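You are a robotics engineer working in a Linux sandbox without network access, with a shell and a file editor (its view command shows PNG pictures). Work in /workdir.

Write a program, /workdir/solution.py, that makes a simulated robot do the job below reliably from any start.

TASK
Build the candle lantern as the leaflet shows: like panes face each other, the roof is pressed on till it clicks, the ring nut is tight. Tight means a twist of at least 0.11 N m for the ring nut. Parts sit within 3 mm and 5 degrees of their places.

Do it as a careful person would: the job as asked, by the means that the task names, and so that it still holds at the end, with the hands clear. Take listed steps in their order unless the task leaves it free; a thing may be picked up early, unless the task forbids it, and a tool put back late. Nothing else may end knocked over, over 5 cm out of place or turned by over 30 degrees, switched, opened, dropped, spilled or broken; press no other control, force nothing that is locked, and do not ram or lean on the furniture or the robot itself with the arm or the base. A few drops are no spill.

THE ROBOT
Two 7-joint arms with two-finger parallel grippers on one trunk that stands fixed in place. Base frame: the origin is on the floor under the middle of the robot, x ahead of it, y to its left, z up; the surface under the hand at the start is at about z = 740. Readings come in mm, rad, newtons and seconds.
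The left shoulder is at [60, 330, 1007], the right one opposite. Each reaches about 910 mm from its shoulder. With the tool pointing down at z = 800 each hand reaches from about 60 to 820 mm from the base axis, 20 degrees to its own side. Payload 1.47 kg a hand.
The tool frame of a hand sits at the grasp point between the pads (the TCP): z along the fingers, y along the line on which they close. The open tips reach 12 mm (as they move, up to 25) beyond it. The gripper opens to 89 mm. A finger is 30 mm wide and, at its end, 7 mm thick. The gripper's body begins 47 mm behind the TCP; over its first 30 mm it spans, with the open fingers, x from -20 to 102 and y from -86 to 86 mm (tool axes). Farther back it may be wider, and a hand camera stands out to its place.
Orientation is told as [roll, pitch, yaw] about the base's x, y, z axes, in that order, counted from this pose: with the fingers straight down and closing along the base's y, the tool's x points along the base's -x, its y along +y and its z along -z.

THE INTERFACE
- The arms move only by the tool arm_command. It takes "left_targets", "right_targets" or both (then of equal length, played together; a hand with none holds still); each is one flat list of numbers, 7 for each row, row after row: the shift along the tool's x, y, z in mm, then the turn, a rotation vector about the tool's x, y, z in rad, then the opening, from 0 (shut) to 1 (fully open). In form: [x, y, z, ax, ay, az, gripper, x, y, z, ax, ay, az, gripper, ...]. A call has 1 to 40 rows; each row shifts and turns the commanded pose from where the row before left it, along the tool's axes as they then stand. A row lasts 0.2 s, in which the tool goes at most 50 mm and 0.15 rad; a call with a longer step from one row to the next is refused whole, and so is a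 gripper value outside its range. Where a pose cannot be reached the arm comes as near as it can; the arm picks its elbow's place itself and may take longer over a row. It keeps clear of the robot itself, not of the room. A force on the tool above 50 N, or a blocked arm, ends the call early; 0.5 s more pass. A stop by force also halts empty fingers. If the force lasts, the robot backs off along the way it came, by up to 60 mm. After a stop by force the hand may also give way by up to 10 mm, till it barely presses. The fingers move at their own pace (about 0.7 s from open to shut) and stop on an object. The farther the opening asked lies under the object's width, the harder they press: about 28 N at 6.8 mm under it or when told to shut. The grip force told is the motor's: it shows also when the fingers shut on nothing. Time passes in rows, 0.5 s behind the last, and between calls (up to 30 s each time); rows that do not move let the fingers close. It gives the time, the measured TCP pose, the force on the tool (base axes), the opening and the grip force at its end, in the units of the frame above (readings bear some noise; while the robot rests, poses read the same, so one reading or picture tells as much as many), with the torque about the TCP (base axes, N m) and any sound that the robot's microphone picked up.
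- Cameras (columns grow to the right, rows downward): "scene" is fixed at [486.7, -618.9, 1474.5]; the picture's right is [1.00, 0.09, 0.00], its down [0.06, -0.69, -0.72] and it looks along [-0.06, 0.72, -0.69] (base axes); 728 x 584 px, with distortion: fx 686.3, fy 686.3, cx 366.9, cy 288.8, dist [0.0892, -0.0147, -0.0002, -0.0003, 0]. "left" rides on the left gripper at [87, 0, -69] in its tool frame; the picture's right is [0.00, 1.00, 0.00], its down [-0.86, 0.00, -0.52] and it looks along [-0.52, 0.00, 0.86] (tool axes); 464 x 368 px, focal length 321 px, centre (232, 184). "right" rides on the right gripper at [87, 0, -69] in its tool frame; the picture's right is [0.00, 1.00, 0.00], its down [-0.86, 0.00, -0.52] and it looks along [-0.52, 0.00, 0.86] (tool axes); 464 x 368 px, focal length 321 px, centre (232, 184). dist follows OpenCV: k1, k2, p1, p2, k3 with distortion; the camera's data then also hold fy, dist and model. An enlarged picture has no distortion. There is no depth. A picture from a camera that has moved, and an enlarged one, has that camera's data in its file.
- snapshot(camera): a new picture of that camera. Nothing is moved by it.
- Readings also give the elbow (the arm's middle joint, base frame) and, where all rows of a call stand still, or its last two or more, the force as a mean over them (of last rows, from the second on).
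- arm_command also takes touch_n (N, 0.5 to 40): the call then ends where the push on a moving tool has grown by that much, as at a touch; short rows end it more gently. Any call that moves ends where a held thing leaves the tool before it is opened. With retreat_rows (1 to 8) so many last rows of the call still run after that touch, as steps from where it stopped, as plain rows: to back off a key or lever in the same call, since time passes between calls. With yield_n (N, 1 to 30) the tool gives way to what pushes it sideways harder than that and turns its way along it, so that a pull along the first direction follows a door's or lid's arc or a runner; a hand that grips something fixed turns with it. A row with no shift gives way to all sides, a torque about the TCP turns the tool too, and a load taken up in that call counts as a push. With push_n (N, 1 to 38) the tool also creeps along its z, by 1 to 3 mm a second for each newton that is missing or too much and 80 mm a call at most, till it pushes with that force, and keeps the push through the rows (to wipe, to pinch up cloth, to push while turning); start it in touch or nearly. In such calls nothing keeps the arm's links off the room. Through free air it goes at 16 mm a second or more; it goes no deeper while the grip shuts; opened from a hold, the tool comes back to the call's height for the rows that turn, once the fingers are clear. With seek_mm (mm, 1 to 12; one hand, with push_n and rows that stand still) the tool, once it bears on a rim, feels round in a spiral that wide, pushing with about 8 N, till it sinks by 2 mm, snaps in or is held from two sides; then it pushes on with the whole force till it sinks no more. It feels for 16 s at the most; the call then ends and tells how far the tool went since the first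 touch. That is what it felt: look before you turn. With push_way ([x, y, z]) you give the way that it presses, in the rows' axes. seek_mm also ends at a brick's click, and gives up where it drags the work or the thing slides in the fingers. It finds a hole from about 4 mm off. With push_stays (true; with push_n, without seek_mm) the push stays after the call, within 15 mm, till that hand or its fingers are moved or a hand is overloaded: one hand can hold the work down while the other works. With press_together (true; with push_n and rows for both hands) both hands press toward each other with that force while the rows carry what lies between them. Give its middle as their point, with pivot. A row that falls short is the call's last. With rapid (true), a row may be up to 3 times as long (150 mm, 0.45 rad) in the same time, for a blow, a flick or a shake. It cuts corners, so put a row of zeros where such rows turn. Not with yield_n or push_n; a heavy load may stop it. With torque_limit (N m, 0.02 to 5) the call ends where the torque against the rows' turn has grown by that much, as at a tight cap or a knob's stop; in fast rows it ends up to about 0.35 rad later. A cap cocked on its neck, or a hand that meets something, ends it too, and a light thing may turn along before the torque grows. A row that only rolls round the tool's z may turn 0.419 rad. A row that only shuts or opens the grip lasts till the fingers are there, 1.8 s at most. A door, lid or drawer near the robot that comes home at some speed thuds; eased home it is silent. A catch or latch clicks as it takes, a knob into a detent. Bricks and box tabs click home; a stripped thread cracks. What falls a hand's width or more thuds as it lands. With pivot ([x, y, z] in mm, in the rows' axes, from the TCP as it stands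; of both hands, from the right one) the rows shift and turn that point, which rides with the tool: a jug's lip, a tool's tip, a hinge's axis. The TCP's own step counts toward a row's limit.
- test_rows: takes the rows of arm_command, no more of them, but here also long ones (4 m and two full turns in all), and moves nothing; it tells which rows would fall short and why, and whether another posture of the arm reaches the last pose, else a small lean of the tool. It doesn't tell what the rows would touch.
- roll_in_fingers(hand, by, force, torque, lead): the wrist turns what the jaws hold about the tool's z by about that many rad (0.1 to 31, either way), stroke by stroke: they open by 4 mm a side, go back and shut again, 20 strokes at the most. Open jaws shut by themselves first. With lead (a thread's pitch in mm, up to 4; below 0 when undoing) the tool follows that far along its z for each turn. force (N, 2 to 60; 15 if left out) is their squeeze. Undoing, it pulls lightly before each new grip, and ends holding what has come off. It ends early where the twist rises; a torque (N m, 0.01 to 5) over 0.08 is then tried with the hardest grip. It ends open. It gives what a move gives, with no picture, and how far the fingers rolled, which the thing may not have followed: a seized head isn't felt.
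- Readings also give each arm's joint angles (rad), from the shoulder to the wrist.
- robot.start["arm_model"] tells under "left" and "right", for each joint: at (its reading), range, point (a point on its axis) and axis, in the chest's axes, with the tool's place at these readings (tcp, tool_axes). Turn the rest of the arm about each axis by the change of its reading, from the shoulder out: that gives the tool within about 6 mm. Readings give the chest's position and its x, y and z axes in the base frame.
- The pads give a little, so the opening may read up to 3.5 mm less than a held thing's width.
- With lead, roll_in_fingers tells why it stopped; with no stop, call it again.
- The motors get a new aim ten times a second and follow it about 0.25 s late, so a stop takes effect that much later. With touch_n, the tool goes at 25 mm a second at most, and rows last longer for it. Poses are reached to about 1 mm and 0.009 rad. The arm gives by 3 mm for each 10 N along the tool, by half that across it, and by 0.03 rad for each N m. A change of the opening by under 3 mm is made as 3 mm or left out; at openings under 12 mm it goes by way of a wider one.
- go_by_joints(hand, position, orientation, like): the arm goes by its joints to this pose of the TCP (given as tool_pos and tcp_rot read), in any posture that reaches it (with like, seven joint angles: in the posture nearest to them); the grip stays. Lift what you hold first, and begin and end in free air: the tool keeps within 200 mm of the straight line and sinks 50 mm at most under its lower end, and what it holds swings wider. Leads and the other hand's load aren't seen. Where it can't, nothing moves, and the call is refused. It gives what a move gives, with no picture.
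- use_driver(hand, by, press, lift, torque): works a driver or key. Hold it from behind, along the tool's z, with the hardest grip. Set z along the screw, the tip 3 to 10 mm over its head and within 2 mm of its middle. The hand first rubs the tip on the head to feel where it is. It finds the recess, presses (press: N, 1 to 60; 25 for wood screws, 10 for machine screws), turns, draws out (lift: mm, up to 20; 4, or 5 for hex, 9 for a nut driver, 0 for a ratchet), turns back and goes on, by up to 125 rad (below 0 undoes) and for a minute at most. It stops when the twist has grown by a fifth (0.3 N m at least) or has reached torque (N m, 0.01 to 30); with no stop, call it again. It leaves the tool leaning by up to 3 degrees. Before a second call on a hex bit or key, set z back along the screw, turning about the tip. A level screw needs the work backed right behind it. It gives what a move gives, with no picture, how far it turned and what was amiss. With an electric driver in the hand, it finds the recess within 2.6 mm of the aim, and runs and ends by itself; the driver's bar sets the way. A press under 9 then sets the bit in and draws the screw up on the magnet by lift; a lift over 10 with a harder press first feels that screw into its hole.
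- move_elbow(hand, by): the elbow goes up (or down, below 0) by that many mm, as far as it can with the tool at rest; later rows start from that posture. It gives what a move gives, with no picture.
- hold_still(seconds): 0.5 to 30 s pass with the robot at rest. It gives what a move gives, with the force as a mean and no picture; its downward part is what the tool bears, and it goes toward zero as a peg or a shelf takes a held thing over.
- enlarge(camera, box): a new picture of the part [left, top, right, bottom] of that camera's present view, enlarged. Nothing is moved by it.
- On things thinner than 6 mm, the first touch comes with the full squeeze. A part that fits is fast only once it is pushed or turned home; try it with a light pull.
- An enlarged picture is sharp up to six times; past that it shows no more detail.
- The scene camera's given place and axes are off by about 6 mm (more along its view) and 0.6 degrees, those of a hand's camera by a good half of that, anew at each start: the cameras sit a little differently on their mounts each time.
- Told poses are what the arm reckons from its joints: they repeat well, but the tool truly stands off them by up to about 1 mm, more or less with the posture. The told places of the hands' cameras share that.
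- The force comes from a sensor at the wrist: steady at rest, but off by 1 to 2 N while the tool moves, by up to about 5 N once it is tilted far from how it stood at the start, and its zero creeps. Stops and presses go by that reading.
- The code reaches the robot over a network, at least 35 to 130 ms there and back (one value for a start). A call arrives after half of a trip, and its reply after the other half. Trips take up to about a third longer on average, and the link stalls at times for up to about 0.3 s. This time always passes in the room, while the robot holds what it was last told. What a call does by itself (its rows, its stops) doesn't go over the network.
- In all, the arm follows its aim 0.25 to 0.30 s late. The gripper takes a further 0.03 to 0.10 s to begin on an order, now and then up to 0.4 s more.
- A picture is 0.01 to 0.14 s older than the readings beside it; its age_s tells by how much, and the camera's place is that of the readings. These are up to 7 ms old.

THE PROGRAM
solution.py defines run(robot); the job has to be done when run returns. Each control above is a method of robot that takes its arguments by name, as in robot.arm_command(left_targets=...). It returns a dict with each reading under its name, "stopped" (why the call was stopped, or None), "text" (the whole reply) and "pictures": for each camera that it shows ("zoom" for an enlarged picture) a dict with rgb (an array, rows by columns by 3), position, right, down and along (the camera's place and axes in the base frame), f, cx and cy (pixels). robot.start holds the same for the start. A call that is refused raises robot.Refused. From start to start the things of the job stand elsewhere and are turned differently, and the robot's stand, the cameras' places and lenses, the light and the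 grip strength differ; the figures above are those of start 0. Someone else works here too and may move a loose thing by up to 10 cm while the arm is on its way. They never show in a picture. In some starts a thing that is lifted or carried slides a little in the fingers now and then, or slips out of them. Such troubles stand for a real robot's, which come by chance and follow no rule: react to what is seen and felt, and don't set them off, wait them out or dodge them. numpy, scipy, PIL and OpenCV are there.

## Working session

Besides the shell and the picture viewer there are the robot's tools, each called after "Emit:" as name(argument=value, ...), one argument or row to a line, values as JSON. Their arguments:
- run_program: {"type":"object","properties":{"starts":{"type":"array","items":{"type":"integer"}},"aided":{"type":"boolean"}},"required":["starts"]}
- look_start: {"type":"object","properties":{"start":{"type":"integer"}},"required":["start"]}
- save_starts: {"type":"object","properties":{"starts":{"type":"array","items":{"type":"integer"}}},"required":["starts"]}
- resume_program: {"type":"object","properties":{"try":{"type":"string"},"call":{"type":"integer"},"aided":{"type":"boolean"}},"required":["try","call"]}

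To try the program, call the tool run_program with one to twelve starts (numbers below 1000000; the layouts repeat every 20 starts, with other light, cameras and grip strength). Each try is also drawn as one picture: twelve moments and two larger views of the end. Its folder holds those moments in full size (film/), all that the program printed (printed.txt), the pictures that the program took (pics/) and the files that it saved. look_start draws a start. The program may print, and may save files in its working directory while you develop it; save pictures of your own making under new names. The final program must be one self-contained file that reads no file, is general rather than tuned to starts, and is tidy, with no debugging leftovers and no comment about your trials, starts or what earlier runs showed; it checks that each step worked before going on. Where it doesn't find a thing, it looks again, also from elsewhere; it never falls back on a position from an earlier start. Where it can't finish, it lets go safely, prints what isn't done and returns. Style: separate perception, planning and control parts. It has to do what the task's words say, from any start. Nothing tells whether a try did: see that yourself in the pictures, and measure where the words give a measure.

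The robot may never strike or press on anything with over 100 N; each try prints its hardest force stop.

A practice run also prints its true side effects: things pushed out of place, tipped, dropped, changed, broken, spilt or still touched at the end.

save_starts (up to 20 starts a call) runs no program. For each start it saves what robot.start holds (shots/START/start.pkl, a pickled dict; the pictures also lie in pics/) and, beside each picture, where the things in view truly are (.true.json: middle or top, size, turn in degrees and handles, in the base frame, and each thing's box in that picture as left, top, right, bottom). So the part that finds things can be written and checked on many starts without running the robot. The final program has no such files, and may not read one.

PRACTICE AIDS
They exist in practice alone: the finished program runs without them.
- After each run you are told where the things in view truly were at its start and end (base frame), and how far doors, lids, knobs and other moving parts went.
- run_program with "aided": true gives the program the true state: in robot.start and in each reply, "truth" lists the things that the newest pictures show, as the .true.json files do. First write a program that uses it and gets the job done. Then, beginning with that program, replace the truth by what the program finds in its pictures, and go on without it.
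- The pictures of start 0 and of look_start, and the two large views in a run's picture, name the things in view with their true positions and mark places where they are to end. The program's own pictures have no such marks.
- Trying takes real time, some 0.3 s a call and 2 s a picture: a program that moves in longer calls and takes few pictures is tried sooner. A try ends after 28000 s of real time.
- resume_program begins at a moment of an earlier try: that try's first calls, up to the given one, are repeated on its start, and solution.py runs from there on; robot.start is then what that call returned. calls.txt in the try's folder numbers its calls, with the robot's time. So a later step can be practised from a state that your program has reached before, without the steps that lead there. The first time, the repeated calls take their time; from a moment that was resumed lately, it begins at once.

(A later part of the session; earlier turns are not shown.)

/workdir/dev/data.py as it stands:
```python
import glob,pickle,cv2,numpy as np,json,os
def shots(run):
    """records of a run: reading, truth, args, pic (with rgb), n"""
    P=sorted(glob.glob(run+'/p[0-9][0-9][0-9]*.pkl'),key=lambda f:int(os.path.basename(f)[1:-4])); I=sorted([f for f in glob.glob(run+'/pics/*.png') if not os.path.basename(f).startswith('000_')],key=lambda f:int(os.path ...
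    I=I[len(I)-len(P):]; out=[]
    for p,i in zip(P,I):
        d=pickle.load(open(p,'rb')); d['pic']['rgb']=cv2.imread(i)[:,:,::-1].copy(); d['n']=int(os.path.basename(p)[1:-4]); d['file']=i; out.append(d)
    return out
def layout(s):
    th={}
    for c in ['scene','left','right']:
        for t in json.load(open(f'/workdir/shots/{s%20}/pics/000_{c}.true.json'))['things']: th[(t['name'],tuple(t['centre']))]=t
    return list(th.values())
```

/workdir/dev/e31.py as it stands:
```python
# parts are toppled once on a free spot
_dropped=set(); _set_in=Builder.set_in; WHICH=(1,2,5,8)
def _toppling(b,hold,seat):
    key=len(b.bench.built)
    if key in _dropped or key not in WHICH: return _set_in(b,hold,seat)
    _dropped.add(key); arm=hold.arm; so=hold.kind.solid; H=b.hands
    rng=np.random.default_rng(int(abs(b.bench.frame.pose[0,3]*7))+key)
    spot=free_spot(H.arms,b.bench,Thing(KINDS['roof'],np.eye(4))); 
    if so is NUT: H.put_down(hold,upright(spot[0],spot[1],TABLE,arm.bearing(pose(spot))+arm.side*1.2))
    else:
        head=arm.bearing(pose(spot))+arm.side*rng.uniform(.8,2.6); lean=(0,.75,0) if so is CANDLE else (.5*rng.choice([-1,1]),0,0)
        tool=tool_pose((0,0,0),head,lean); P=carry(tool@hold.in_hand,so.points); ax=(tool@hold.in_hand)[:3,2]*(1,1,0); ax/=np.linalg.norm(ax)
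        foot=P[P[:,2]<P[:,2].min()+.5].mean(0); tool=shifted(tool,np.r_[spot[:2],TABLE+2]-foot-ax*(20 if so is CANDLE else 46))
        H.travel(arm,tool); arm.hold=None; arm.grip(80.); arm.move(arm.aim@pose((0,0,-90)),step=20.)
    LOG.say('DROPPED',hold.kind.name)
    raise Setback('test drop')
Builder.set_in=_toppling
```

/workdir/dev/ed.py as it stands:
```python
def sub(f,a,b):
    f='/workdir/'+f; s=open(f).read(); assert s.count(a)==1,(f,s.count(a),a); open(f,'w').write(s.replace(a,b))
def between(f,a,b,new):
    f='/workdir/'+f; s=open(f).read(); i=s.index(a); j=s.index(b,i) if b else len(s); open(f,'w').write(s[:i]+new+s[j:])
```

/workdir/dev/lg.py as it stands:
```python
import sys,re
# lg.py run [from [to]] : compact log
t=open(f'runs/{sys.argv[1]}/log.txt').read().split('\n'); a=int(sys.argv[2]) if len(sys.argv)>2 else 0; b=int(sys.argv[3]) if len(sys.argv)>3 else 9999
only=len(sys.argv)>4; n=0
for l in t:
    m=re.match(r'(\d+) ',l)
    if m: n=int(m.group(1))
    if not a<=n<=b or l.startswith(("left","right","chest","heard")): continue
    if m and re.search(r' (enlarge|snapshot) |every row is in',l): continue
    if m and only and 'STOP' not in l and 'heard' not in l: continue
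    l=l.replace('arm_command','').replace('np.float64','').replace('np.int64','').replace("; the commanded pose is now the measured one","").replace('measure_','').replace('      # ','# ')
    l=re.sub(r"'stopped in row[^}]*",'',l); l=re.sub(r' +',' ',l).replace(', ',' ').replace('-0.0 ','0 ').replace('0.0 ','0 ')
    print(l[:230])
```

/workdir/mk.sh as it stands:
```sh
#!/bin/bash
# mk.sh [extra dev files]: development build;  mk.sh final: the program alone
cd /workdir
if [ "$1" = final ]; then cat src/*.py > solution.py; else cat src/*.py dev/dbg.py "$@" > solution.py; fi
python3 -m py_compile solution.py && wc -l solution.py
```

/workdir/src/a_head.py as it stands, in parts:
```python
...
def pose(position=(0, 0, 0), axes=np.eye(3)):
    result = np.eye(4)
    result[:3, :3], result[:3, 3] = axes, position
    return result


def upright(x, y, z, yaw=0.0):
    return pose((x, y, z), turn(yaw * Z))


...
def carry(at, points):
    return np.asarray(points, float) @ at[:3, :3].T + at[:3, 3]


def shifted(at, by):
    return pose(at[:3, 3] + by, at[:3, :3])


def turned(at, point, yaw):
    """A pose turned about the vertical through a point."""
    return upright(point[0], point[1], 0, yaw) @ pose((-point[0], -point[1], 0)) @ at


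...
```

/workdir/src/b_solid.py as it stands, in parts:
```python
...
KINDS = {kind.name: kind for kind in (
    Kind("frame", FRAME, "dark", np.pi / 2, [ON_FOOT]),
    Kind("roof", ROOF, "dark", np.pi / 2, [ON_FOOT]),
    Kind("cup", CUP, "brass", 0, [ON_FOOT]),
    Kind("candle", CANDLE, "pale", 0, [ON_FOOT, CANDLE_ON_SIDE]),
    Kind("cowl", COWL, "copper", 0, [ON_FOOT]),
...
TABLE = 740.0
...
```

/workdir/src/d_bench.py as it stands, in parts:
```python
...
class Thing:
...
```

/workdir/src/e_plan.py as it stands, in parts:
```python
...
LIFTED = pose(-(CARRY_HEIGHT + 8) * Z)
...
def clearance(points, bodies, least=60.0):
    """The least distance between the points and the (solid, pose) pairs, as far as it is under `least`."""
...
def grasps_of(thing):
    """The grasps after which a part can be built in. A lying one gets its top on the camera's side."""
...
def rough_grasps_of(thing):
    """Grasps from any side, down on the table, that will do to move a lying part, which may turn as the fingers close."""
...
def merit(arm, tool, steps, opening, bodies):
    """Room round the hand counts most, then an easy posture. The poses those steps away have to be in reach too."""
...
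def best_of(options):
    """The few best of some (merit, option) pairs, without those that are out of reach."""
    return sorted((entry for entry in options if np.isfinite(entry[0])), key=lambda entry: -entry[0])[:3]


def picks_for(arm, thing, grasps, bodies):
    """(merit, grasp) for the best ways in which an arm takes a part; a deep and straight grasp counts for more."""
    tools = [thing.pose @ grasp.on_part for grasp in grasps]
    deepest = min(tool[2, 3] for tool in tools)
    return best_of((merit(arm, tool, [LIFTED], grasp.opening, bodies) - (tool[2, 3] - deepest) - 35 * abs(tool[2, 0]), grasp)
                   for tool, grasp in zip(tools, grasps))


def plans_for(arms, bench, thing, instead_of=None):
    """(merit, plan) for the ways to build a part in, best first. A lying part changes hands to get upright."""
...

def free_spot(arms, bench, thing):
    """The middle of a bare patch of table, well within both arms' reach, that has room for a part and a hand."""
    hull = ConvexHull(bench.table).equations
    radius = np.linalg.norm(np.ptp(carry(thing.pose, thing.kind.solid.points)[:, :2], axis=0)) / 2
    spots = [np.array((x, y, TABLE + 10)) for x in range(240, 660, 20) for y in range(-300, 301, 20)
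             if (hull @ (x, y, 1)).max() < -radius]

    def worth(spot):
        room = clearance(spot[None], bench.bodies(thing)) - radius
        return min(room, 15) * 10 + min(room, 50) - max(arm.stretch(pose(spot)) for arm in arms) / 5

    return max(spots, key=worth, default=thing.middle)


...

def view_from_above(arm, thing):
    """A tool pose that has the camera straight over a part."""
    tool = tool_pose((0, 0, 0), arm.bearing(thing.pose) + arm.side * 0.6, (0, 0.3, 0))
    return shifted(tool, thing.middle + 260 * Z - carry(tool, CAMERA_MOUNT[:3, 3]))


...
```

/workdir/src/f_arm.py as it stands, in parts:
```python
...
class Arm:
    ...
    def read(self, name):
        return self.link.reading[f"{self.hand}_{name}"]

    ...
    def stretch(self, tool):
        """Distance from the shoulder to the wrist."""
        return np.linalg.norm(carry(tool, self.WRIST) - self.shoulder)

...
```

```bash
cd /workdir && python3 dev/lg.py 033_start14 186 335 | cut -c1-170 | grep "PLAN\|PRINT\|SURVEY\|STOP\|w[2-6][0-9]\.[0-9]/2" | head -40; cat dev/p1.py
```

```text
# PLAN candle right>left wound 4.2/2.0 room 3/60
194 254.0 Rx2 [420.2 -53.1 772.2] [0 -0.002 2.703] F[0.1 0.3 0.2] T[-0.04 -0.01 0.0] w33.2/27.8 q[0.5 0.1 -0.1 1.1]
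195 256.0 Rx7 [420.4 -53.3 922.5] [0 -0.002 2.703] F[-0.1 0.1 -0.4] T[-0.01 0 -0.01] w33.2/27.9 q[0.5 0.2 0 1.1]
196 260 go_by_joints Rx0 [399.9 0.2 989.8] [-0.002 0.916 -1.578] F[0.5 -0.7 -0.9] T[0.11 0.04 0.06] w33.2/27.5 q[1.1 -0.6 1.1 -1.8]
201 269.1 Lx2 [401.3 58.8 1001.3] [-0.754 0.003 0.0] F[0.2 3.9 -0.2] T[-0.04 -0.04 0.01] w40.7/28.0 q[1.2 -0.7 0.6 -3.1]
# PRINT Looking again as the fingers closed to 40.7 mm not on the candle.
202 270.1 Lx2 [401.3 58.8 1001.3] [-0.754 0.003 0.0] F[0.3 4.0 -0.2] T[-0.05 -0.04 0.0] w40.7/27.6 q[1.2 -0.7 0.6 -3.1]
203 271.1 Rx2 [400.4 -1.4 990.2] [-0.002 0.92 -1.571] F[0 -4.5 -0.1] T[0.21 0.03 0.09] w33.2/27.9 q[1.1 -0.6 1.1 -1.8]
204 272.0 Lx2 [401.0 59.2 1001.2] [-0.754 0.003 0.002] F[0.6 3.0 -0.2] T[-0.05 -0.01 0.02] w40.7/27.5 q[1.2 -0.7 0.6 -3.0]
205 273.0 Lx2 [401.0 59.3 1001.2] [-0.754 0.003 0.0] F[-0.3 2.9 -0.4] T[-0.1 -0.03 0.02] w40.7/28.3 q[1.2 -0.7 0.5 -3.0]
206 273.9 Lx2 [400.3 59.8 1001.2] [-0.756 0.002 0.0] F[0.4 1.2 0.0] T[-0.06 -0.05 0.08] w40.7/27.6 q[1.3 -0.8 0.5 -3.0]
210 280.1 Rx4 [399.6 -40 1020.0] [-0.002 0.914 -1.569] F[0.5 -0.6 -0.9] T[0.09 0.03 0.05] w33.2/27.9 q[1.0 -0.6 0.9 -1.7]
211 284.2 go_by_joints Rx0 [419.1 -53.0 932.0] [0 0.098 2.702] F[0 0.1 -0.3] T[-0.01 0 0.0] w33.2/28.2 q[0.7 0 -0.1 1.2]
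212 285.8 Rx5 [418.4 -52.4 834.2] [0 0.098 2.705] F[-0.2 0.3 -0.1] T[-0.03 -0.03 -0.01] w33.2/28.4 q[0.7 0 -0.1 1.2]
213 288.6 {'touch_n': 5.0} Rx10 [418.4 -53.2 796.6] [0 0.099 2.705] F[0.2 0.3 0.5] T[-0.03 -0.02 0.0] w33.2/28.2 q[0.7 0 -0.2 1.3] STOP stopped in row 10 (right hand): to
# SURVEY [469. 57. 794.] True True [('candle_' 433 -60 758) ('roof' 398 -183 768) ('cowl' 341 -4 746) ('nut_' 539 -89 748) ('green pane' 475 184 792) ('green pane' 475 23
# PLAN candle right>left wound 4.2/2.0 room 0/60
242 326.8 {'touch_n': 3.0} Lx12 [433.9 -60.2 759.4] [0.004 -0.002 1.133] F[0.4 0 0.6] T[-0.02 0.07 0.0] w68.0/0 q[0.8 0 0 -1.2] STOP stopped in row 5 (left hand): touch
244 329.2 Lx2 [434.7 -60.6 762.4] [0 -0.002 1.133] F[1.1 0 2.5] T[-0.03 -0.03 -0.01] w54.0/28.0 q[0.8 0 0 -1.2]
245 331.7 Lx10 [415.7 -48.6 807.2] [0.002 -0.002 1.133] F[0.6 0.2 -0.2] T[-0.04 0.09 0.0] w54.0/28.1 q[0.8 0.1 0 -1.2]
246 334.3 {'touch_n': 5.0} Lx10 [415.7 -48.3 767.3] [0.004 -0.002 1.133] F[0.5 0.1 0.1] T[-0.01 0.08 0.0] w54.0/27.8 q[0.8 0.1 -0.1 -1.2]
247 336.5 {'touch_n': 4.0} Lx19 [416.2 -48.6 762.5] [0.002 -0.002 1.131] F[0 0 0.6] T[0.01 0.05 -0.02] w54.0/28.0 q[0.8 0 0 -1.2] STOP stopped in row 8 (left hand): touch
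# SURVEY [469. 57. 794.] True True [('candle_' 416 -49 757) ('roof' 398 -183 768) ('cowl' 343 -6 746) ('nut_' 539 -89 748) ('green pane' 475 183 792) ('green pane' 475 23
# PLAN candle right>left wound 4.3/2.0 room 0/60
275 375.5 {'touch_n': 5.0} Rx11 [399.0 -40.5 813.0] [-0.002 -0.002 2.707] F[0 0.5 -0.1] T[-0.08 0 0.0] w52.1/0 q[0.5 0.2 -0.1 1.2] STOP stopped in row 4 (right hand): tou
# PRINT Looking again as the fingers met something on their way to the candle.
# SURVEY [469. 57. 794.] True True [('candle_' 415 -49 758) ('roof' 398 -185 768) ('cowl' 343 -4 746) ('nut_' 539 -89 748) ('green pane' 475 183 792) ('green pane' 475 23
# PLAN candle right>left wound 4.3/2.0 room 0/60
307 418.9 {'touch_n': 3.0} Lx13 [415.3 -49.1 757.7] [0 0 0.869] F[0.4 -0.2 1.1] T[0.01 0.06 0.0] w73.5/0.5 q[0.7 0.2 -0.1 -1.4] STOP stopped in row 7 (left hand): touch
309 421.2 Lx2 [415.8 -49.6 761.8] [-0.002 0 0.869] F[-0.9 1.2 5.2] T[0.05 0.12 -0.02] w58.8/27.3 q[0.7 0.2 -0.1 -1.4]
310 423.0 Lx6 [415.6 -49.2 887.1] [0 0.002 0.869] F[0.5 0 0.0] T[0 0.09 -0.01] w58.4/27.6 q[0.6 0.2 -0.1 -1.4]
311 424.6 go_by_joints Lx0 [414.2 -62.7 886.4] [0.002 0.002 1.651] F[0.5 0.3 0.0] T[-0.05 0.08 -0.01] w58.4/28.0 q[0.8 0 0 -0.6]
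312 426.0 Lx4 [413.8 -61.6 806.4] [0.002 0.002 1.649] F[0.4 0 0.0] T[0.01 0.06 0.0] w58.4/28.2 q[0.8 0 0 -0.6]
313 428.6 {'touch_n': 5.0} Lx10 [414.0 -62.4 767.6] [0.002 0.002 1.649] F[0.4 0.2 0.0] T[-0.03 0.08 -0.01] w58.4/27.9 q[0.8 0 0 -0.6]
314 431.1 {'touch_n': 4.0} Lx19 [414.0 -62.6 761.9] [0.002 0.002 1.649] F[0.6 0 0.8] T[0 0.07 0.0] w58.4/28.0 q[0.8 0 0 -0.6] STOP stopped in row 10 (left hand): touch
# SURVEY [469. 57. 794.] True True [('candle_' 413 -62 758) ('roof' 398 -185 768) ('cowl' 343 -6 746) ('nut_' 539 -89 748) ('green pane' 475 183 792) ('green pane' 475 23
# offline: plans for all layouts from the true places
import json,pickle,time,types
exec(''.join(open(f'/workdir/src/{f}.py').read() for f in ('a_head','b_solid','c_vision','d_bench','e_plan','f_arm','g_job')))
exec(open('/workdir/dev/data.py').read())
def bench_of(s):
    b=Bench(); L=layout(s); seen=set()
    extra={}
    for t in L:
        n=t['name']; c=np.array(t['centre']); y=np.radians(t['yaw']); k=next((k for k in KINDS if k.split()[0] in n),None)
        if 'leaflet' in n: b.leaflet=(Solid([loft((-215,215,0,193,0),(-215,215,131,137,266))]),upright(*(c[:2]-68*np.array([np.cos(y+np.pi/2),np.sin(y+np.pi/2)])),TABLE,y))
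        elif k=='frame': b.frame=Thing(KINDS[k],upright(c[0],c[1],TABLE,y))
        elif k=='nut': b.loose.append(Thing(KINDS[k],upright(c[0],c[1],TABLE,y)@pose(-carry(NUT_ON_SIDE,NUT.middle)*(1,1,0))@NUT_ON_SIDE))
        elif k: b.loose.append(Thing(KINDS[k],upright(c[0],c[1],TABLE+(6 if 'pane' in k else 0),y)))
    P=[t.middle for t in b.loose if t.kind.solid is PANE]; m=np.mean(P,0); b.rack=Thing(KINDS['rack'],upright(m[0],m[1],TABLE))
    b.table=np.vstack([carry(t.pose,t.kind.solid.points)[:,:2] for t in b.loose+[b.frame,b.rack]])
    return b
def arms_of(s):
    r=types.SimpleNamespace(start=pickle.load(open(f'/workdir/shots/{s}/start.pkl','rb'))); l=Link(r); return [Arm(l,h) for h in HANDS]
if __name__=='__main__':
  for k in ('cup','candle','orange pane','roof'):
    kind=KINDS[k]; b=Bench(); seat=seats_of(kind,b,None)[0]; tool=seat@inverse(pose_in_hand(kind)); pts=carry(tool,hand_cloud(GRASPS[kind.solid].width+15))
    others=[(Solid([p]),np.eye(4)) for p in FRAME.pieces]+([(CUP,pose(6.5*Z))] if k!='cup' else [])+([(CANDLE,pose(9*Z))] if k not in('cup','candle') else [])+([(PANE,upright(x,y,11.8,a)) for x,y,a in((46,0,np.pi/2),(-46,0,np.pi/2),(0,-46,0))] if 'pane' in k else [])
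    print(k,'room in frame',round(clearance(pts,others),1))
  for s in range(20):
    b=bench_of(s); arms=arms_of(s); out=[]
    for name in ORDER:
        th=b.loose_ones(name)
        if not th: out.append('?'); b.built.append((KINDS[name],np.eye(4))); continue
        P=sorted((e for t in th for e in plans_for(arms,b,t)),key=lambda e:-e[0])
        if not P: out.append('RELAY' if plan_relay(arms,b,th[0]) else 'NONE'); b.loose.remove(th[0]); b.built.append((KINDS[name],seats_of(KINDS[name],b,arms[0])[0])); continue
        p=P[0][1]; g=p.thing.pose@p.grasp.on_part; pl=b.frame.pose@p.seat@inverse(pose_in_hand(p.thing.kind))
        out.append(f"{p.picker.hand[0]}{p.picker.wrist_turn(g):.0f}>{p.builder.wrist_turn(pl):.0f}:{p.room:.0f}/{room_for(pl,GRASPS[p.thing.kind.solid].opening,b.surroundings(p.thing)):.0f}"+('^' if 'pane' in name and g[2,3]>835 else ''))
        if p.room<5 and 'pane' not in name:
            a,gr,at=plan_relay(arms,b,p.thing); out.append(f"[{a.hand} w{gr.width} lean {(p.thing.pose@gr.on_part)[2,0]:.2f} room {room_for(p.thing.pose@gr.on_part,gr.opening,b.bodies(p.thing)):.0f} to {at[:2,3].round()}]")
        b.loose.remove(p.thing); b.built.append((p.thing.kind,p.seat))
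    print(s,*out)
```

```bash
cd /workdir && python3 dev/lg.py 033_start14 186 214 | cut -c1-190 | head -40; ls runs/033_start14 | grep -i "fit_0\(19\|20\)\|fit_19\|fit_20" | head; ls runs/033_start14/pics | head -5
```

```text
186 241.4 go_by_joints Rx0 [340.7 -459.9 1019.9] [0.003 0.248 -0.7] F[0.3 0.1 -0.1] T[-0.01 0.04 0.0] w88.8/0.1 q[-0.1 -0.3 0 -2.8]
# PLAN candle right>left wound 4.2/2.0 room 3/60
189 247.4 go_by_joints Rx0 [419.2 -53.1 883.6] [0.001 -0.003 2.702] F[0.1 0.2 0.2] T[-0.03 0.01 -0.01] w88.8/0.2 q[0.5 0.2 0 1.1]
190 248.6 Rx3 [418.8 -53.6 853.1] [0.001 -0.003 2.702] F[0.2 0.3 0.3] T[-0.04 0.03 0.0] w54.8/0.2 q[0.5 0.2 0 1.1]
# fit thing pale q0.95 n179 d[ 0.04 0.26 -0.59] r[-0. -0. 0.08] at[412.95 -50.02 756.86] yaw65.0
# fit thing pale q0.96 n179 d[ 1.68 0.03 -0.6 ] r[-0. -0. 0.07] at[412.95 -50.02 756.86] yaw64.9
192 249.6 Rx2 [420.5 -54.0 822.1] [0 -0.002 2.703] F[0.1 0.3 0.2] T[-0.03 0 -0.01] w52.1/0 q[0.5 0.2 0 1.1]
193 252.3 {'touch_n': 5.0} Rx11 [420.2 -53.2 772.0] [0 -0.002 2.703] F[0 0.4 0.2] T[-0.05 -0.01 0.0] w52.1/0.2 q[0.5 0.1 -0.1 1.1]
194 254.0 Rx2 [420.2 -53.1 772.2] [0 -0.002 2.703] F[0.1 0.3 0.2] T[-0.04 -0.01 0.0] w33.2/27.8 q[0.5 0.1 -0.1 1.1]
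195 256.0 Rx7 [420.4 -53.3 922.5] [0 -0.002 2.703] F[-0.1 0.1 -0.4] T[-0.01 0 -0.01] w33.2/27.9 q[0.5 0.2 0 1.1]
196 260 go_by_joints Rx0 [399.9 0.2 989.8] [-0.002 0.916 -1.578] F[0.5 -0.7 -0.9] T[0.11 0.04 0.06] w33.2/27.5 q[1.1 -0.6 1.1 -1.8]
# fit in_hand pale q0.14 n114 d[1.21 0.01 0.59] r[-0. 0.27 0. ] at[399.93 8.7 974.95] yaw179.7
# fit in_hand pale q0.15 n112 d[ 0.55 -0.02 -0.26] r[ 0. -0.1 -0. ] at[399.9 6.41 974.43] yaw179.7
# fit in_hand pale q0.14 n114 d[1.21 0.01 0.59] r[-0. 0.27 0. ] at[399.93 8.7 974.95] yaw179.7
# fit in_hand pale q0.31 n116 d[1.49 0.02 2.58] r[-0. 0.13 0. ] at[399.96 11.48 974.48] yaw179.7
# fit in_hand pale q0.33 n120 d[ 2.53 -0.07 4.5 ] r[ 0. -0.31 -0. ] at[399.88 15.28 970.01] yaw179.7
# fit in_hand pale q0.30 n122 d[ 1.2 -0.06 6.19] r[ 0. -1.06 -0. ] at[399.9 16.67 968.24] yaw179.7
# fit in_hand pale q0.29 n118 d[ 1.52 -0.01 2.46] r[0. 0.36 0. ] at[399.95 15.44 971.59] yaw179.7
# fit in_hand pale q0.54 n122 d[0.46 0.02 7.66] r[-0. -1.86 -0. ] at[399.99 19.88 963. ] yaw179.7
# fit in_hand pale q0.41 n123 d[-0.48 0.04 7.77] r[-0. -1.63 0. ] at[400.01 20.6 962.68] yaw179.7
# fit in_hand pale q0.43 n123 d[-1.06 0.04 7.82] r[-0. -1.48 0. ] at[400.02 21.41 962.75] yaw179.7
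# fit in_hand pale q0.51 n122 d[0.29 0.01 2.87] r[-0. -1.53 -0. ] at[399.98 19.98 962.71] yaw179.7
# fit in_hand pale q0.44 n122 d[-0.49 0.05 2.91] r[-0. -1.53 0. ] at[400.03 20.65 962.51] yaw179.7
# fit in_hand pale q0.45 n123 d[-1.2 0. 3.3] r[-0. -1.94 -0. ] at[399.98 21.44 962.08] yaw179.7
# fit in_hand pale q0.51 n122 d[ 0.22 0.02 -1.85] r[-0. -1.39 -0. ] at[399.99 20.16 962.44] yaw179.7
# fit in_hand pale q0.42 n123 d[-0.69 0.02 -1.28] r[-0. -1.89 -0. ] at[399.99 20.92 961.61] yaw179.7
# fit in_hand pale q0.40 n124 d[-1.3 0. -1.15] r[-0. -2.21 -0. ] at[399.98 21.57 961.43] yaw179.7
# HELD candle est d[-1.5 0. 19.5] r[-0. -5.9 -0. ] | true d[-1.5 -0.1 19. ] tilt 68 yaw 27
198 262.9 go_by_joints Lx0 [400.6 104.9 1053.2] [-0.752 0.002 -0.002] F[-0.1 0.3 0.0] T[-0.02 -0.02 0.01] w88.8/0.1 q[0.9 -0.5 0.6 -3.1]
199 264.2 Lx2 [400.6 104.9 1053.2] [-0.752 0.002 -0.002] F[0 0.3 0.1] T[-0.01 0 -0.01] w52.1/0.1 q[0.9 -0.5 0.6 -3.1]
200 267.8 {'touch_n': 4.0} Lx15 [400.4 56.7 1001.8] [-0.752 0.002 -0.002] F[0.1 0.1 0.1] T[0.01 0.01 -0.01] w52.1/0 q[1.2 -0.7 0.6 -3.1]
201 269.1 Lx2 [401.3 58.8 1001.3] [-0.754 0.003 0.0] F[0.2 3.9 -0.2] T[-0.04 -0.04 0.01] w40.7/28.0 q[1.2 -0.7 0.6 -3.1]
# PRINT Looking again as the fingers closed to 40.7 mm not on the candle.
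202 270.1 Lx2 [401.3 58.8 1001.3] [-0.754 0.003 0.0] F[0.3 4.0 -0.2] T[-0.05 -0.04 0.0] w40.7/27.6 q[1.2 -0.7 0.6 -3.1]
203 271.1 Rx2 [400.4 -1.4 990.2] [-0.002 0.92 -1.571] F[0 -4.5 -0.1] T[0.21 0.03 0.09] w33.2/27.9 q[1.1 -0.6 1.1 -1.8]
204 272.0 Lx2 [401.0 59.2 1001.2] [-0.754 0.003 0.002] F[0.6 3.0 -0.2] T[-0.05 -0.01 0.02] w40.7/27.5 q[1.2 -0.7 0.6 -3.0]
205 273.0 Lx2 [401.0 59.3 1001.2] [-0.754 0.003 0.0] F[-0.3 2.9 -0.4] T[-0.1 -0.03 0.02] w40.7/28.3 q[1.2 -0.7 0.5 -3.0]
206 273.9 Lx2 [400.3 59.8 1001.2] [-0.756 0.002 0.0] F[0.4 1.2 0.0] T[-0.06 -0.05 0.08] w40.7/27.6 q[1.3 -0.8 0.5 -3.0]
207 275.1 Lx2 [400.6 58.7 1001.7] [-0.756 0.001 -0.009] F[0 0 -0.3] T[-0.03 -0.01 -0.01] w55.6/0.1 q[1.3 -0.8 0.5 -3.0]
208 276.4 Lx4 [400.4 93.5 1037.6] [-0.756 0 -0.007] F[0.2 -0.1 -0.4] T[-0.03 0.01 -0.02] w55.6/0 q[1.3 -0.8 0.3 -2.8] ELBOW 488.0
fit_0191_059.jpg
fit_0191_060.jpg
fit_0197_061.jpg
fit_0197_062.jpg
fit_0197_063.jpg
fit_0197_064.jpg
fit_0197_065.jpg
fit_0197_066.jpg
fit_0197_067.jpg
fit_0197_068.jpg
000_left.json
000_left.png
000_right.json
000_right.png
000_scene.json
```

```bash
cd /workdir && cat > /tmp/e.py <<'EOF'
exec(open('/workdir/dev/ed.py').read())
between('src/e_plan.py','def free_spot(','def view_from_above(','''def free_spots(arms, bench, thing):
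    """The middles of a few bare patches of table, well within both arms' reach, with room for a part and a hand."""
    hull = ConvexHull(bench.table).equations
    radius = np.linalg.norm(np.ptp(carry(thing.pose, thing.kind.solid.points)[:, :2], axis=0)) / 2
    grid = [np.array((x, y, TABLE + 10)) for x in range(240, 660, 20) for y in range(-300, 301, 20)
            if (hull @ (x, y, 1)).max() < -15]
    rooms = [clearance(spot[None], bench.bodies(thing), radius + 60) - radius for spot in grid]

    def worth(entry):
        spot, room = entry
        return min(room, 15) * 10 + room - max(arm.stretch(pose(spot)) for arm in arms) / 5

    spots = []
    for spot, room in sorted(zip(grid, rooms), key=worth, reverse=True):
        if not spots or (room > 12 and all(np.linalg.norm(spot - other) > 70 for other in spots)):
            spots.append(spot)
    return spots[:4] or [thing.middle]


def plan_relay(arms, bench, thing):
    """(arm, grasp, new pose) to move a part that cannot well be built in from where it is, or None."""
    grasps = grasps_of(thing) + (rough_grasps_of(thing) if thing.lying else [])
    bodies, options = bench.bodies(thing), []
    picks = [(arm, *pick) for arm in arms for pick in picks_for(arm, thing, grasps, bodies)]
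    for spot, yaw in itertools.product(free_spots(arms, bench, thing), np.arange(8) * np.pi / 4):
        at = shifted(turned(thing.pose, thing.middle, yaw), (spot - thing.middle) * (1, 1, 0))
        for onward, _ in plans_for(arms, bench, Thing(thing.kind, at), instead_of=thing)[:1]:
            options += [(first + merit(arm, at @ grasp.on_part, [LIFTED], grasp.opening, bodies) + onward, (arm, grasp, at))
                        for arm, first, grasp in picks]
    return next((relay for _, relay in best_of(options)), None)


def resting_place(arms, bench, hold):
    """Where to put a held part away: back where it was found, or upright on a free spot."""
    if hold.origin is not None:
        return hold.origin
    x, y, _ = free_spots(arms, bench, Thing(hold.kind, np.eye(4)))[0]
    return upright(x, y, TABLE)


''')
sub('dev/e31.py',"spot=free_spot(H.arms,b.bench,Thing(KINDS['roof'],np.eye(4))); ","spot=free_spots(H.arms,b.bench,Thing(KINDS['roof'],np.eye(4)))[0]")
EOF
python3 /tmp/e.py; grep -n free_spot dev/*.py src/*.py | grep -v "free_spots"; time python3 dev/p1.py
```

```text
cup room in frame 6.3
candle room in frame 6.4
orange pane room in frame 12.9
roof room in frame 30.4
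0 l2>1:10/43 l1>1:25/47 l0>1:8/30 l3>1:36/60 l0>3:8/60 l0>3:16/52 l2>1:37/60 r1>2:28/60 r1>5:60/60
1 l0>1:14/60 r1>2:25/60 l0>1:8/60 r1>3:8/60 r1>2:8/60 r1>2:36/60 r2>2:44/60 r1>2:41/60 r1>5:27/60
2 l4>2:14/51 l1>2:60/59 l3>2:8/60 l3>2:8/60 l0>3:8/60 l0>0:36/60 r1>1:60/60 l1>2:14/60 r5>5:27/60
3 l3>2:14/54 r1>1:54/37 l0>2:8/60 l0>2:8/60 l0>0:8/18 r1>1:6/60 r2>1:37/60 r1>2:55/60 r0>5:60/60
4 r1>1:33/23 l1>2:59/43 l0>2:8/41 l3>2:36/60 l0>0:8/60 l0>3:10/41 r1>1:60/60 r1>1:60/60 l2>1:0/60 [left w45.0 lean -0.33 room 25 to [311. 138.]]
5 l1>1:41/40 l3>1:30/40 l3>0:8/38 l3>1:8/60 l0>2:8/60 l0>2:29/60 r1>1:38/60 r1>1:28/60 r1>5:60/60
6 l1>1:13/36 l2>1:14/38 l0>2:8/60 l0>2:8/60 l1>1:8/41 l0>1:36/60 r2>1:50/60 r1>1:60/60 l6>1:60/60
7 l1>2:26/32 l1>2:52/41 l3>2:8/38 l3>2:8/60 l3>0:8/60 l0>3:4/41^ l1>2:55/60 l1>2:17/60 r4>5:60/60
8 l0>0:24/43 l1>0:23/55 l3>2:8/60 l3>2:8/60 l0>0:8/48 l3>1:36/60 r1>1:37/60 l1>2:50/60 r0>5:33/60
9 l5>2:11/23 l0>2:18/41 l3>2:8/44 l3>2:8/42 l3>1:8/60 l0>0:3/41^ l1>0:58/60 l1>2:50/60 r2>5:60/60
10 r1>1:37/48 r3>1:25/53 l0>1:8/52 l0>1:8/60 r1>2:8/60 r1>2:36/60 r2>1:60/60 r5>2:6/60 r3>5:60/60
11 l1>1:14/22 l2>1:13/24 l0>1:8/60 l0>1:8/14 l0>2:8/60 l1>2:15/58^ r2>1:60/60 r1>2:28/60 l4>1:60/60
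12 l3>2:26/22 l1>2:55/39 l3>2:8/41 l3>2:8/45 l3>0:8/60 l0>0:3/41^ RELAY l1>2:44/60 r1>5:60/60
13 l1>1:60/25 l1>1:60/27 l0>2:8/60 l0>2:8/59 l0>1:8/41 l0>1:36/60 r2>0:60/60 r1>2:22/60 r5>5:60/60
14 l1>1:20/54 l2>1:23/60 l3>1:8/45 l3>1:8/59 l0>2:8/60 l0>2:36/60 r1>1:60/60 l1>1:7/60 l4>1:0/60 [right w45.0 lean 0.00 room 16 to [ 337. -161.]]
15 l1>2:37/40 l0>2:7/43 l3>2:8/51 l3>2:8/60 l0>0:8/57 l0>0:9/41^ l2>2:38/60 l1>2:60/60 l2>1:60/60
16 r1>0:51/20 l1>1:9/22 l0>3:8/60 l0>2:8/50 l1>1:8/40 l0>1:36/60 r1>2:48/60 r1>2:32/60 l2>1:60/60
17 l0>1:17/31 l1>1:31/34 l3>1:8/60 l3>1:8/17 l0>3:8/60 l0>3:15/41^ r1>2:60/60 r1>2:60/60 l2>1:0/60 [left w45.0 lean -0.33 room 19 to [340.   6.]]
18 l1>1:31/60 l0>1:27/60 l0>1:8/60 l3>1:36/60 l0>3:8/60 l0>2:36/60 r0>1:60/60 l2>1:15/60 r1>5:0/60 [right w43.0 lean 0.00 room 17 to [ 361. -217.]]
19 l1>1:26/60 r1>0:60/60 l0>1:8/60 r1>0:8/60 r1>2:8/36 r1>2:36/60 r2>0:60/60 r2>2:27/60 l1>1:0/60 [right w34.0 lean -0.33 room 28 to [259.   9.]]
real	0m10.066s
user	0m10.084s
sys	0m0.115s
```

```bash
cd /workdir && ./mk.sh
```

```text
1889 solution.py
```

Emit:
run_program(
  starts=[44,52,54,57,58,59,40,41,46,50,51,55],
  aided=true,
)

```text
start 44: the program ran to its end; ended at 620 s after 341 calls; force stops 0; side effects: none; picture: runs/034_start44/film.png
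truly, at the start (base frame, mm): lantern frame middle [455.0, 30.0, 794.0], turned 66.0 degrees; votive cup middle [531.0, -114.0, 754.0], turned -38.0 degrees; votive candle middle [295.0, 150.0, 767.0], turned 75.0 degrees; orange glass pane middle [474.0, 288.0, 792.0], turned 0.0 degrees; green glass pane middle [474.0, 184.0, 792.0], turned 0.0 degrees; orange glass pane middle [474.0, 236.0, 792.0], turned 0.0 degrees; green glass pane middle [474.0, 132.0, 792.0], turned 0.0 degrees; copper cowl middle [433.0, -282.0, 746.0], turned -3.0 degrees; lantern roof middle [349.0, -155.0, 778.0], turned 70.0 degrees; ring nut middle [331.0, 20.0, 748.0], turned -32.0 degrees; leaflet middle [741.0, 53.0, 873.0], turned -90.0 degrees
truly, at the end (base frame, mm): lantern frame middle [455.0, 32.0, 794.0], turned 63.0 degrees; green glass pane middle [434.0, -9.0, 798.0], turned -27.0 degrees; orange glass pane middle [413.0, 53.0, 798.0], turned 63.0 degrees; copper cowl middle [454.0, 33.0, 902.0], turned 30.0 degrees; lantern roof middle [455.0, 32.0, 878.0], turned 63.0 degrees; ring nut middle [455.0, 32.0, 930.0], turned 158.0 degrees
[335] The ring nut is tightened to 0.27 N m.
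[341] The lantern is built.

start 52: the program ran to its end; ended at 692 s after 391 calls; force stops 0; side effects: none; picture: runs/034_start52/film.png
truly, at the start (base frame, mm): lantern frame middle [626.0, 151.0, 794.0], turned -94.0 degrees; votive cup middle [694.0, 304.0, 754.0], turned 153.0 degrees; votive candle middle [403.0, 310.0, 767.0], turned -60.0 degrees; orange glass pane middle [574.0, 388.0, 792.0], turned 0.0 degrees; green glass pane middle [574.0, 284.0, 792.0], turned 0.0 degrees; orange glass pane middle [574.0, 336.0, 792.0], turned 0.0 degrees; green glass pane middle [574.0, 232.0, 792.0], turned 0.0 degrees; copper cowl middle [403.0, -65.0, 746.0], turned 15.0 degrees; lantern roof middle [693.0, -106.0, 778.0], turned 24.0 degrees; ring nut middle [491.0, -83.0, 748.0], turned -99.0 degrees
truly, at the end (base frame, mm): lantern frame middle [626.0, 151.0, 794.0], turned -95.0 degrees; votive candle middle [626.0, 151.0, 776.0], turned -35.0 degrees; orange glass pane middle [581.0, 155.0, 798.0], turned -95.0 degrees; green glass pane middle [622.0, 105.0, 798.0], turned 175.0 degrees; orange glass pane middle [673.0, 147.0, 798.0], turned -95.0 degrees; green glass pane middle [631.0, 197.0, 798.0], turned -5.0 degrees; copper cowl middle [626.0, 151.0, 902.0], turned 85.0 degrees; lantern roof middle [626.0, 151.0, 878.0], turned 175.0 degrees; ring nut middle [626.0, 151.0, 930.0], turned -97.0 degrees
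[169] Looking again, as the roof is not seen where it was.
[187] Looking again, as no hand can bring the roof to the frame.
[385] The ring nut is tightened to 0.24 N m.
[391] The lantern is built.

start 54: the program ran to its end; ended at 696 s after 377 calls; force stops 0; side effects: none; picture: runs/034_start54/film.png
truly, at the start (base frame, mm): lantern frame middle [461.0, 28.0, 794.0], turned 4.0 degrees; votive cup middle [364.0, 188.0, 754.0], turned 60.0 degrees; votive candle middle [600.0, 131.0, 767.0], turned -82.0 degrees; orange glass pane middle [474.0, 338.0, 792.0], turned 0.0 degrees; green glass pane middle [474.0, 234.0, 792.0], turned 0.0 degrees; orange glass pane middle [474.0, 286.0, 792.0], turned 0.0 degrees; green glass pane middle [474.0, 182.0, 792.0], turned 0.0 degrees; copper cowl middle [343.0, -5.0, 746.0], turned -122.0 degrees; lantern roof middle [400.0, -184.0, 778.0], turned 131.0 degrees; ring nut middle [542.0, -88.0, 748.0], turned 81.0 degrees
truly, at the end (base frame, mm): lantern frame middle [460.0, 31.0, 794.0], turned -9.0 degrees; orange glass pane middle [467.0, 77.0, 798.0], turned 171.0 degrees; green glass pane middle [415.0, 38.0, 798.0], turned 81.0 degrees; copper cowl middle [460.0, 31.0, 902.0], turned -131.0 degrees; lantern roof middle [460.0, 31.0, 878.0], turned 171.0 degrees; ring nut middle [460.0, 31.0, 930.0], turned -46.0 degrees
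[239] Looking again, as the part slipped out of the fingers.
[371] The ring nut is tightened to 0.22 N m.
[377] The lantern is built.

start 57: the program ran to its end; ended at 631 s after 340 calls; force stops 0; side effects: none; picture: runs/034_start57/film.png
truly, at the start (base frame, mm): lantern frame middle [502.0, 75.0, 794.0], turned 125.0 degrees; votive cup middle [368.0, 302.0, 754.0], turned -169.0 degrees; votive candle middle [620.0, 238.0, 767.0], turned 1.0 degrees; orange glass pane middle [474.0, 338.0, 792.0], turned 0.0 degrees; green glass pane middle [474.0, 234.0, 792.0], turned 0.0 degrees; orange glass pane middle [474.0, 286.0, 792.0], turned 0.0 degrees; green glass pane middle [474.0, 182.0, 792.0], turned 0.0 degrees; copper cowl middle [313.0, -76.0, 746.0], turned 38.0 degrees; lantern roof middle [560.0, -156.0, 778.0], turned 119.0 degrees; ring nut middle [384.0, 88.0, 748.0], turned -28.0 degrees; leaflet middle [770.0, 64.0, 873.0], turned -91.0 degrees
truly, at the end (base frame, mm): lantern frame middle [504.0, 75.0, 794.0], turned 115.0 degrees; green glass pane middle [463.0, 55.0, 798.0], turned 115.0 degrees; orange glass pane middle [484.0, 116.0, 798.0], turned -155.0 degrees; copper cowl middle [504.0, 74.0, 902.0], turned 3.0 degrees; lantern roof middle [504.0, 75.0, 878.0], turned 115.0 degrees; ring nut middle [504.0, 75.0, 930.0], turned -106.0 degrees
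[334] The ring nut is tightened to 0.25 N m.
[340] The lantern is built.

start 58: the program ran to its end; ended at 589 s after 341 calls; force stops 0; side effects: none; picture: runs/034_start58/film.png
truly, at the start (base frame, mm): lantern frame middle [387.0, -58.0, 794.0], turned -179.0 degrees; votive cup middle [298.0, 114.0, 754.0], turned 80.0 degrees; votive candle middle [321.0, 334.0, 767.0], turned 130.0 degrees; orange glass pane middle [424.0, 288.0, 792.0], turned 0.0 degrees; green glass pane middle [424.0, 184.0, 792.0], turned 0.0 degrees; orange glass pane middle [424.0, 236.0, 792.0], turned 0.0 degrees; green glass pane middle [424.0, 132.0, 792.0], turned 0.0 degrees; copper cowl middle [300.0, -171.0, 746.0], turned 57.0 degrees; lantern roof middle [495.0, -295.0, 778.0], turned 66.0 degrees; ring nut middle [471.0, 59.0, 748.0], turned -126.0 degrees; leaflet middle [693.0, -68.0, 873.0], turned -87.0 degrees
truly, at the end (base frame, mm): lantern frame middle [385.0, -60.0, 794.0], turned 174.0 degrees; green glass pane middle [339.0, -55.0, 798.0], turned 84.0 degrees; orange glass pane middle [389.0, -14.0, 798.0], turned -6.0 degrees; copper cowl middle [385.0, -60.0, 902.0], turned 140.0 degrees; lantern roof middle [385.0, -60.0, 878.0], turned 84.0 degrees; ring nut middle [385.0, -60.0, 930.0], turned 149.0 degrees
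[335] The ring nut is tightened to 0.24 N m.
[341] The lantern is built.

start 59: the program ran to its end; ended at 646 s after 378 calls; force stops 0; side effects: none; picture: runs/034_start59/film.png
truly, at the start (base frame, mm): lantern frame middle [437.0, -159.0, 794.0], turned 177.0 degrees; votive cup middle [415.0, 339.0, 754.0], turned -48.0 degrees; votive candle middle [237.0, 16.0, 767.0], turned -1.0 degrees; orange glass pane middle [424.0, 238.0, 792.0], turned 0.0 degrees; green glass pane middle [424.0, 134.0, 792.0], turned 0.0 degrees; orange glass pane middle [424.0, 186.0, 792.0], turned 0.0 degrees; green glass pane middle [424.0, 82.0, 792.0], turned 0.0 degrees; copper cowl middle [415.0, -8.0, 746.0], turned -158.0 degrees; lantern roof middle [300.0, -317.0, 778.0], turned 89.0 degrees; ring nut middle [330.0, -166.0, 748.0], turned -109.0 degrees; leaflet middle [703.0, 46.0, 873.0], turned -85.0 degrees
truly, at the end (base frame, mm): lantern frame middle [436.0, -158.0, 794.0], turned 174.0 degrees; orange glass pane middle [441.0, -113.0, 798.0], turned -6.0 degrees; green glass pane middle [390.0, -153.0, 798.0], turned -96.0 degrees; copper cowl middle [436.0, -158.0, 902.0], turned 105.0 degrees; lantern roof middle [436.0, -158.0, 878.0], turned 174.0 degrees; ring nut middle [436.0, -158.0, 930.0], turned 141.0 degrees
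[188] Looking again, as the fingers closed to 47.2 mm, not on the cowl.
[372] The ring nut is tightened to 0.25 N m.
[378] The lantern is built.

start 40: the program ran to its end; ended at 551 s after 308 calls; force stops 0; side effects: none; picture: runs/034_start40/film.png
truly, at the start (base frame, mm): lantern frame middle [506.0, 11.0, 794.0], turned 123.0 degrees; votive cup middle [387.0, 96.0, 754.0], turned -173.0 degrees; votive candle middle [357.0, 21.0, 767.0], turned 155.0 degrees; orange glass pane middle [474.0, 288.0, 792.0], turned 0.0 degrees; green glass pane middle [474.0, 184.0, 792.0], turned 0.0 degrees; orange glass pane middle [474.0, 236.0, 792.0], turned 0.0 degrees; green glass pane middle [474.0, 132.0, 792.0], turned 0.0 degrees; copper cowl middle [334.0, -99.0, 746.0], turned 159.0 degrees; lantern roof middle [455.0, -146.0, 778.0], turned 173.0 degrees; ring nut middle [303.0, -190.0, 748.0], turned -139.0 degrees; leaflet middle [771.0, -38.0, 873.0], turned -73.0 degrees
truly, at the end (base frame, mm): lantern frame middle [505.0, 10.0, 794.0], turned 118.0 degrees; votive cup middle [506.0, 11.0, 760.0], turned 155.0 degrees; votive candle middle [506.0, 10.0, 776.0], turned 153.0 degrees; orange glass pane middle [527.0, -31.0, 798.0], turned -152.0 degrees; green glass pane middle [465.0, -12.0, 798.0], turned 118.0 degrees; green glass pane middle [546.0, 32.0, 798.0], turned 118.0 degrees; copper cowl middle [505.0, 10.0, 902.0], turned 127.0 degrees; lantern roof middle [505.0, 10.0, 878.0], turned 118.0 degrees; ring nut middle [505.0, 10.0, 930.0], turned -106.0 degrees
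[302] The ring nut is tightened to 0.25 N m.
[308] The lantern is built.

start 41: the program ran to its end; ended at 584 s after 311 calls; force stops 0; side effects: none; picture: runs/034_start41/film.png
truly, at the start (base frame, mm): lantern frame middle [435.0, -139.0, 794.0], turned 112.0 degrees; votive cup middle [336.0, 177.0, 754.0], turned -31.0 degrees; votive candle middle [321.0, 78.0, 767.0], turned -43.0 degrees; orange glass pane middle [424.0, 188.0, 792.0], turned 0.0 degrees; green glass pane middle [424.0, 84.0, 792.0], turned 0.0 degrees; orange glass pane middle [424.0, 136.0, 792.0], turned 0.0 degrees; green glass pane middle [424.0, 32.0, 792.0], turned 0.0 degrees; copper cowl middle [292.0, -8.0, 746.0], turned 16.0 degrees; lantern roof middle [280.0, -227.0, 778.0], turned 4.0 degrees; ring nut middle [445.0, -314.0, 748.0], turned -160.0 degrees; leaflet middle [673.0, -64.0, 873.0], turned -96.0 degrees
truly, at the end (base frame, mm): lantern frame middle [434.0, -140.0, 794.0], turned 110.0 degrees; votive cup middle [434.0, -140.0, 760.0], turned -12.0 degrees; orange glass pane middle [419.0, -97.0, 798.0], turned 20.0 degrees; green glass pane middle [391.0, -155.0, 798.0], turned -70.0 degrees; copper cowl middle [435.0, -140.0, 902.0], turned -39.0 degrees; lantern roof middle [434.0, -140.0, 878.0], turned 20.0 degrees; ring nut middle [434.0, -140.0, 930.0], turned -119.0 degrees
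[305] The ring nut is tightened to 0.22 N m.
[311] The lantern is built.

start 46: the program ran to its end; ended at 596 s after 339 calls; force stops 0; side effects: none; picture: runs/034_start46/film.png
truly, at the start (base frame, mm): lantern frame middle [443.0, -34.0, 794.0], turned 170.0 degrees; votive cup middle [339.0, 108.0, 754.0], turned -108.0 degrees; votive candle middle [391.0, 295.0, 767.0], turned -77.0 degrees; orange glass pane middle [424.0, 238.0, 792.0], turned 0.0 degrees; green glass pane middle [424.0, 134.0, 792.0], turned 0.0 degrees; orange glass pane middle [424.0, 186.0, 792.0], turned 0.0 degrees; green glass pane middle [424.0, 82.0, 792.0], turned 0.0 degrees; copper cowl middle [368.0, -379.0, 746.0], turned -91.0 degrees; lantern roof middle [462.0, -247.0, 778.0], turned 12.0 degrees; ring nut middle [237.0, 160.0, 748.0], turned 178.0 degrees; leaflet middle [730.0, 1.0, 873.0], turned -102.0 degrees
truly, at the end (base frame, mm): lantern frame middle [442.0, -32.0, 794.0], turned 149.0 degrees; votive cup middle [442.0, -32.0, 760.0], turned -140.0 degrees; votive candle middle [443.0, -32.0, 776.0], turned 161.0 degrees; orange glass pane middle [403.0, -9.0, 798.0], turned 59.0 degrees; green glass pane middle [418.0, -72.0, 798.0], turned -31.0 degrees; orange glass pane middle [481.0, -57.0, 798.0], turned 59.0 degrees; green glass pane middle [465.0, 7.0, 798.0], turned -31.0 degrees; copper cowl middle [441.0, -32.0, 902.0], turned -47.0 degrees; lantern roof middle [442.0, -32.0, 878.0], turned -121.0 degrees; ring nut middle [442.0, -32.0, 930.0], turned 133.0 degrees
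[155] Looking again, as the fingers closed to 34.7 mm, not on the roof.
[333] The ring nut is tightened to 0.25 N m.
[339] The lantern is built.

start 50: the program ran to its end; ended at 545 s after 300 calls; force stops 0; side effects: none; picture: runs/034_start50/film.png
truly, at the start (base frame, mm): lantern frame middle [335.0, -62.0, 794.0], turned -166.0 degrees; votive cup middle [321.0, -280.0, 754.0], turned -64.0 degrees; votive candle middle [440.0, -49.0, 767.0], turned -164.0 degrees; orange glass pane middle [424.0, 238.0, 792.0], turned 0.0 degrees; green glass pane middle [424.0, 134.0, 792.0], turned 0.0 degrees; orange glass pane middle [424.0, 186.0, 792.0], turned 0.0 degrees; green glass pane middle [424.0, 82.0, 792.0], turned 0.0 degrees; copper cowl middle [350.0, -181.0, 746.0], turned -81.0 degrees; lantern roof middle [570.0, -222.0, 778.0], turned -87.0 degrees; ring nut middle [470.0, -283.0, 748.0], turned 120.0 degrees; leaflet middle [757.0, -23.0, 873.0], turned -91.0 degrees
truly, at the end (base frame, mm): lantern frame middle [337.0, -66.0, 794.0], turned -174.0 degrees; votive candle middle [338.0, -67.0, 776.0], turned 7.0 degrees; orange glass pane middle [332.0, -21.0, 798.0], turned 6.0 degrees; green glass pane middle [383.0, -62.0, 798.0], turned -84.0 degrees; orange glass pane middle [342.0, -113.0, 798.0], turned 6.0 degrees; green glass pane middle [291.0, -72.0, 798.0], turned -84.0 degrees; copper cowl middle [337.0, -67.0, 902.0], turned 90.0 degrees; lantern roof middle [337.0, -66.0, 878.0], turned 6.0 degrees; ring nut middle [337.0, -66.0, 930.0], turned -130.0 degrees
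[294] The ring nut is tightened to 0.23 N m.
[300] The lantern is built.

start 51: the program ran to its end; ended at 588 s after 306 calls; force stops 0; side effects: none; picture: runs/034_start51/film.png
truly, at the start (base frame, mm): lantern frame middle [479.0, -18.0, 794.0], turned 4.0 degrees; votive cup middle [338.0, 53.0, 754.0], turned -171.0 degrees; votive candle middle [381.0, 283.0, 767.0], turned -122.0 degrees; orange glass pane middle [424.0, 238.0, 792.0], turned 0.0 degrees; green glass pane middle [424.0, 134.0, 792.0], turned 0.0 degrees; orange glass pane middle [424.0, 186.0, 792.0], turned 0.0 degrees; green glass pane middle [424.0, 82.0, 792.0], turned 0.0 degrees; copper cowl middle [359.0, -173.0, 746.0], turned -139.0 degrees; lantern roof middle [405.0, -414.0, 778.0], turned -113.0 degrees
truly, at the end (base frame, mm): lantern frame middle [482.0, -21.0, 794.0], turned -35.0 degrees; votive cup middle [482.0, -21.0, 760.0], turned 123.0 degrees; votive candle middle [482.0, -22.0, 776.0], turned 94.0 degrees; green glass pane middle [444.0, 6.0, 798.0], turned 55.0 degrees; orange glass pane middle [508.0, 16.0, 798.0], turned -35.0 degrees; green glass pane middle [520.0, -48.0, 798.0], turned 55.0 degrees; copper cowl middle [482.0, -21.0, 902.0], turned 142.0 degrees; lantern roof middle [482.0, -21.0, 878.0], turned -35.0 degrees; ring nut middle [482.0, -21.0, 930.0], turned 115.0 degrees
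[300] The ring nut is tightened to 0.24 N m.
[306] The lantern is built.

start 55: the program ran to its end; ended at 630 s after 339 calls; force stops 0; side effects: none; picture: runs/034_start55/film.png
truly, at the start (base frame, mm): lantern frame middle [509.0, 82.0, 794.0], turned -11.0 degrees; votive cup middle [351.0, 26.0, 754.0], turned -141.0 degrees; votive candle middle [396.0, 328.0, 767.0], turned -109.0 degrees; orange glass pane middle [474.0, 338.0, 792.0], turned 0.0 degrees; green glass pane middle [474.0, 234.0, 792.0], turned 0.0 degrees; orange glass pane middle [474.0, 286.0, 792.0], turned 0.0 degrees; green glass pane middle [474.0, 182.0, 792.0], turned 0.0 degrees; copper cowl middle [399.0, -124.0, 746.0], turned 66.0 degrees; lantern roof middle [544.0, -68.0, 778.0], turned 89.0 degrees; leaflet middle [808.0, 40.0, 873.0], turned -94.0 degrees
truly, at the end (base frame, mm): lantern frame middle [509.0, 83.0, 794.0], turned -25.0 degrees; votive cup middle [509.0, 84.0, 760.0], turned -59.0 degrees; votive candle middle [509.0, 84.0, 776.0], turned 140.0 degrees; green glass pane middle [528.0, 126.0, 798.0], turned -25.0 degrees; copper cowl middle [509.0, 83.0, 902.0], turned 115.0 degrees; lantern roof middle [509.0, 83.0, 878.0], turned 65.0 degrees; ring nut middle [509.0, 83.0, 930.0], turned 147.0 degrees
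[36] Looking again, as the part slipped out of the fingers.
[333] The ring nut is tightened to 0.26 N m.
[339] The lantern is built.
```

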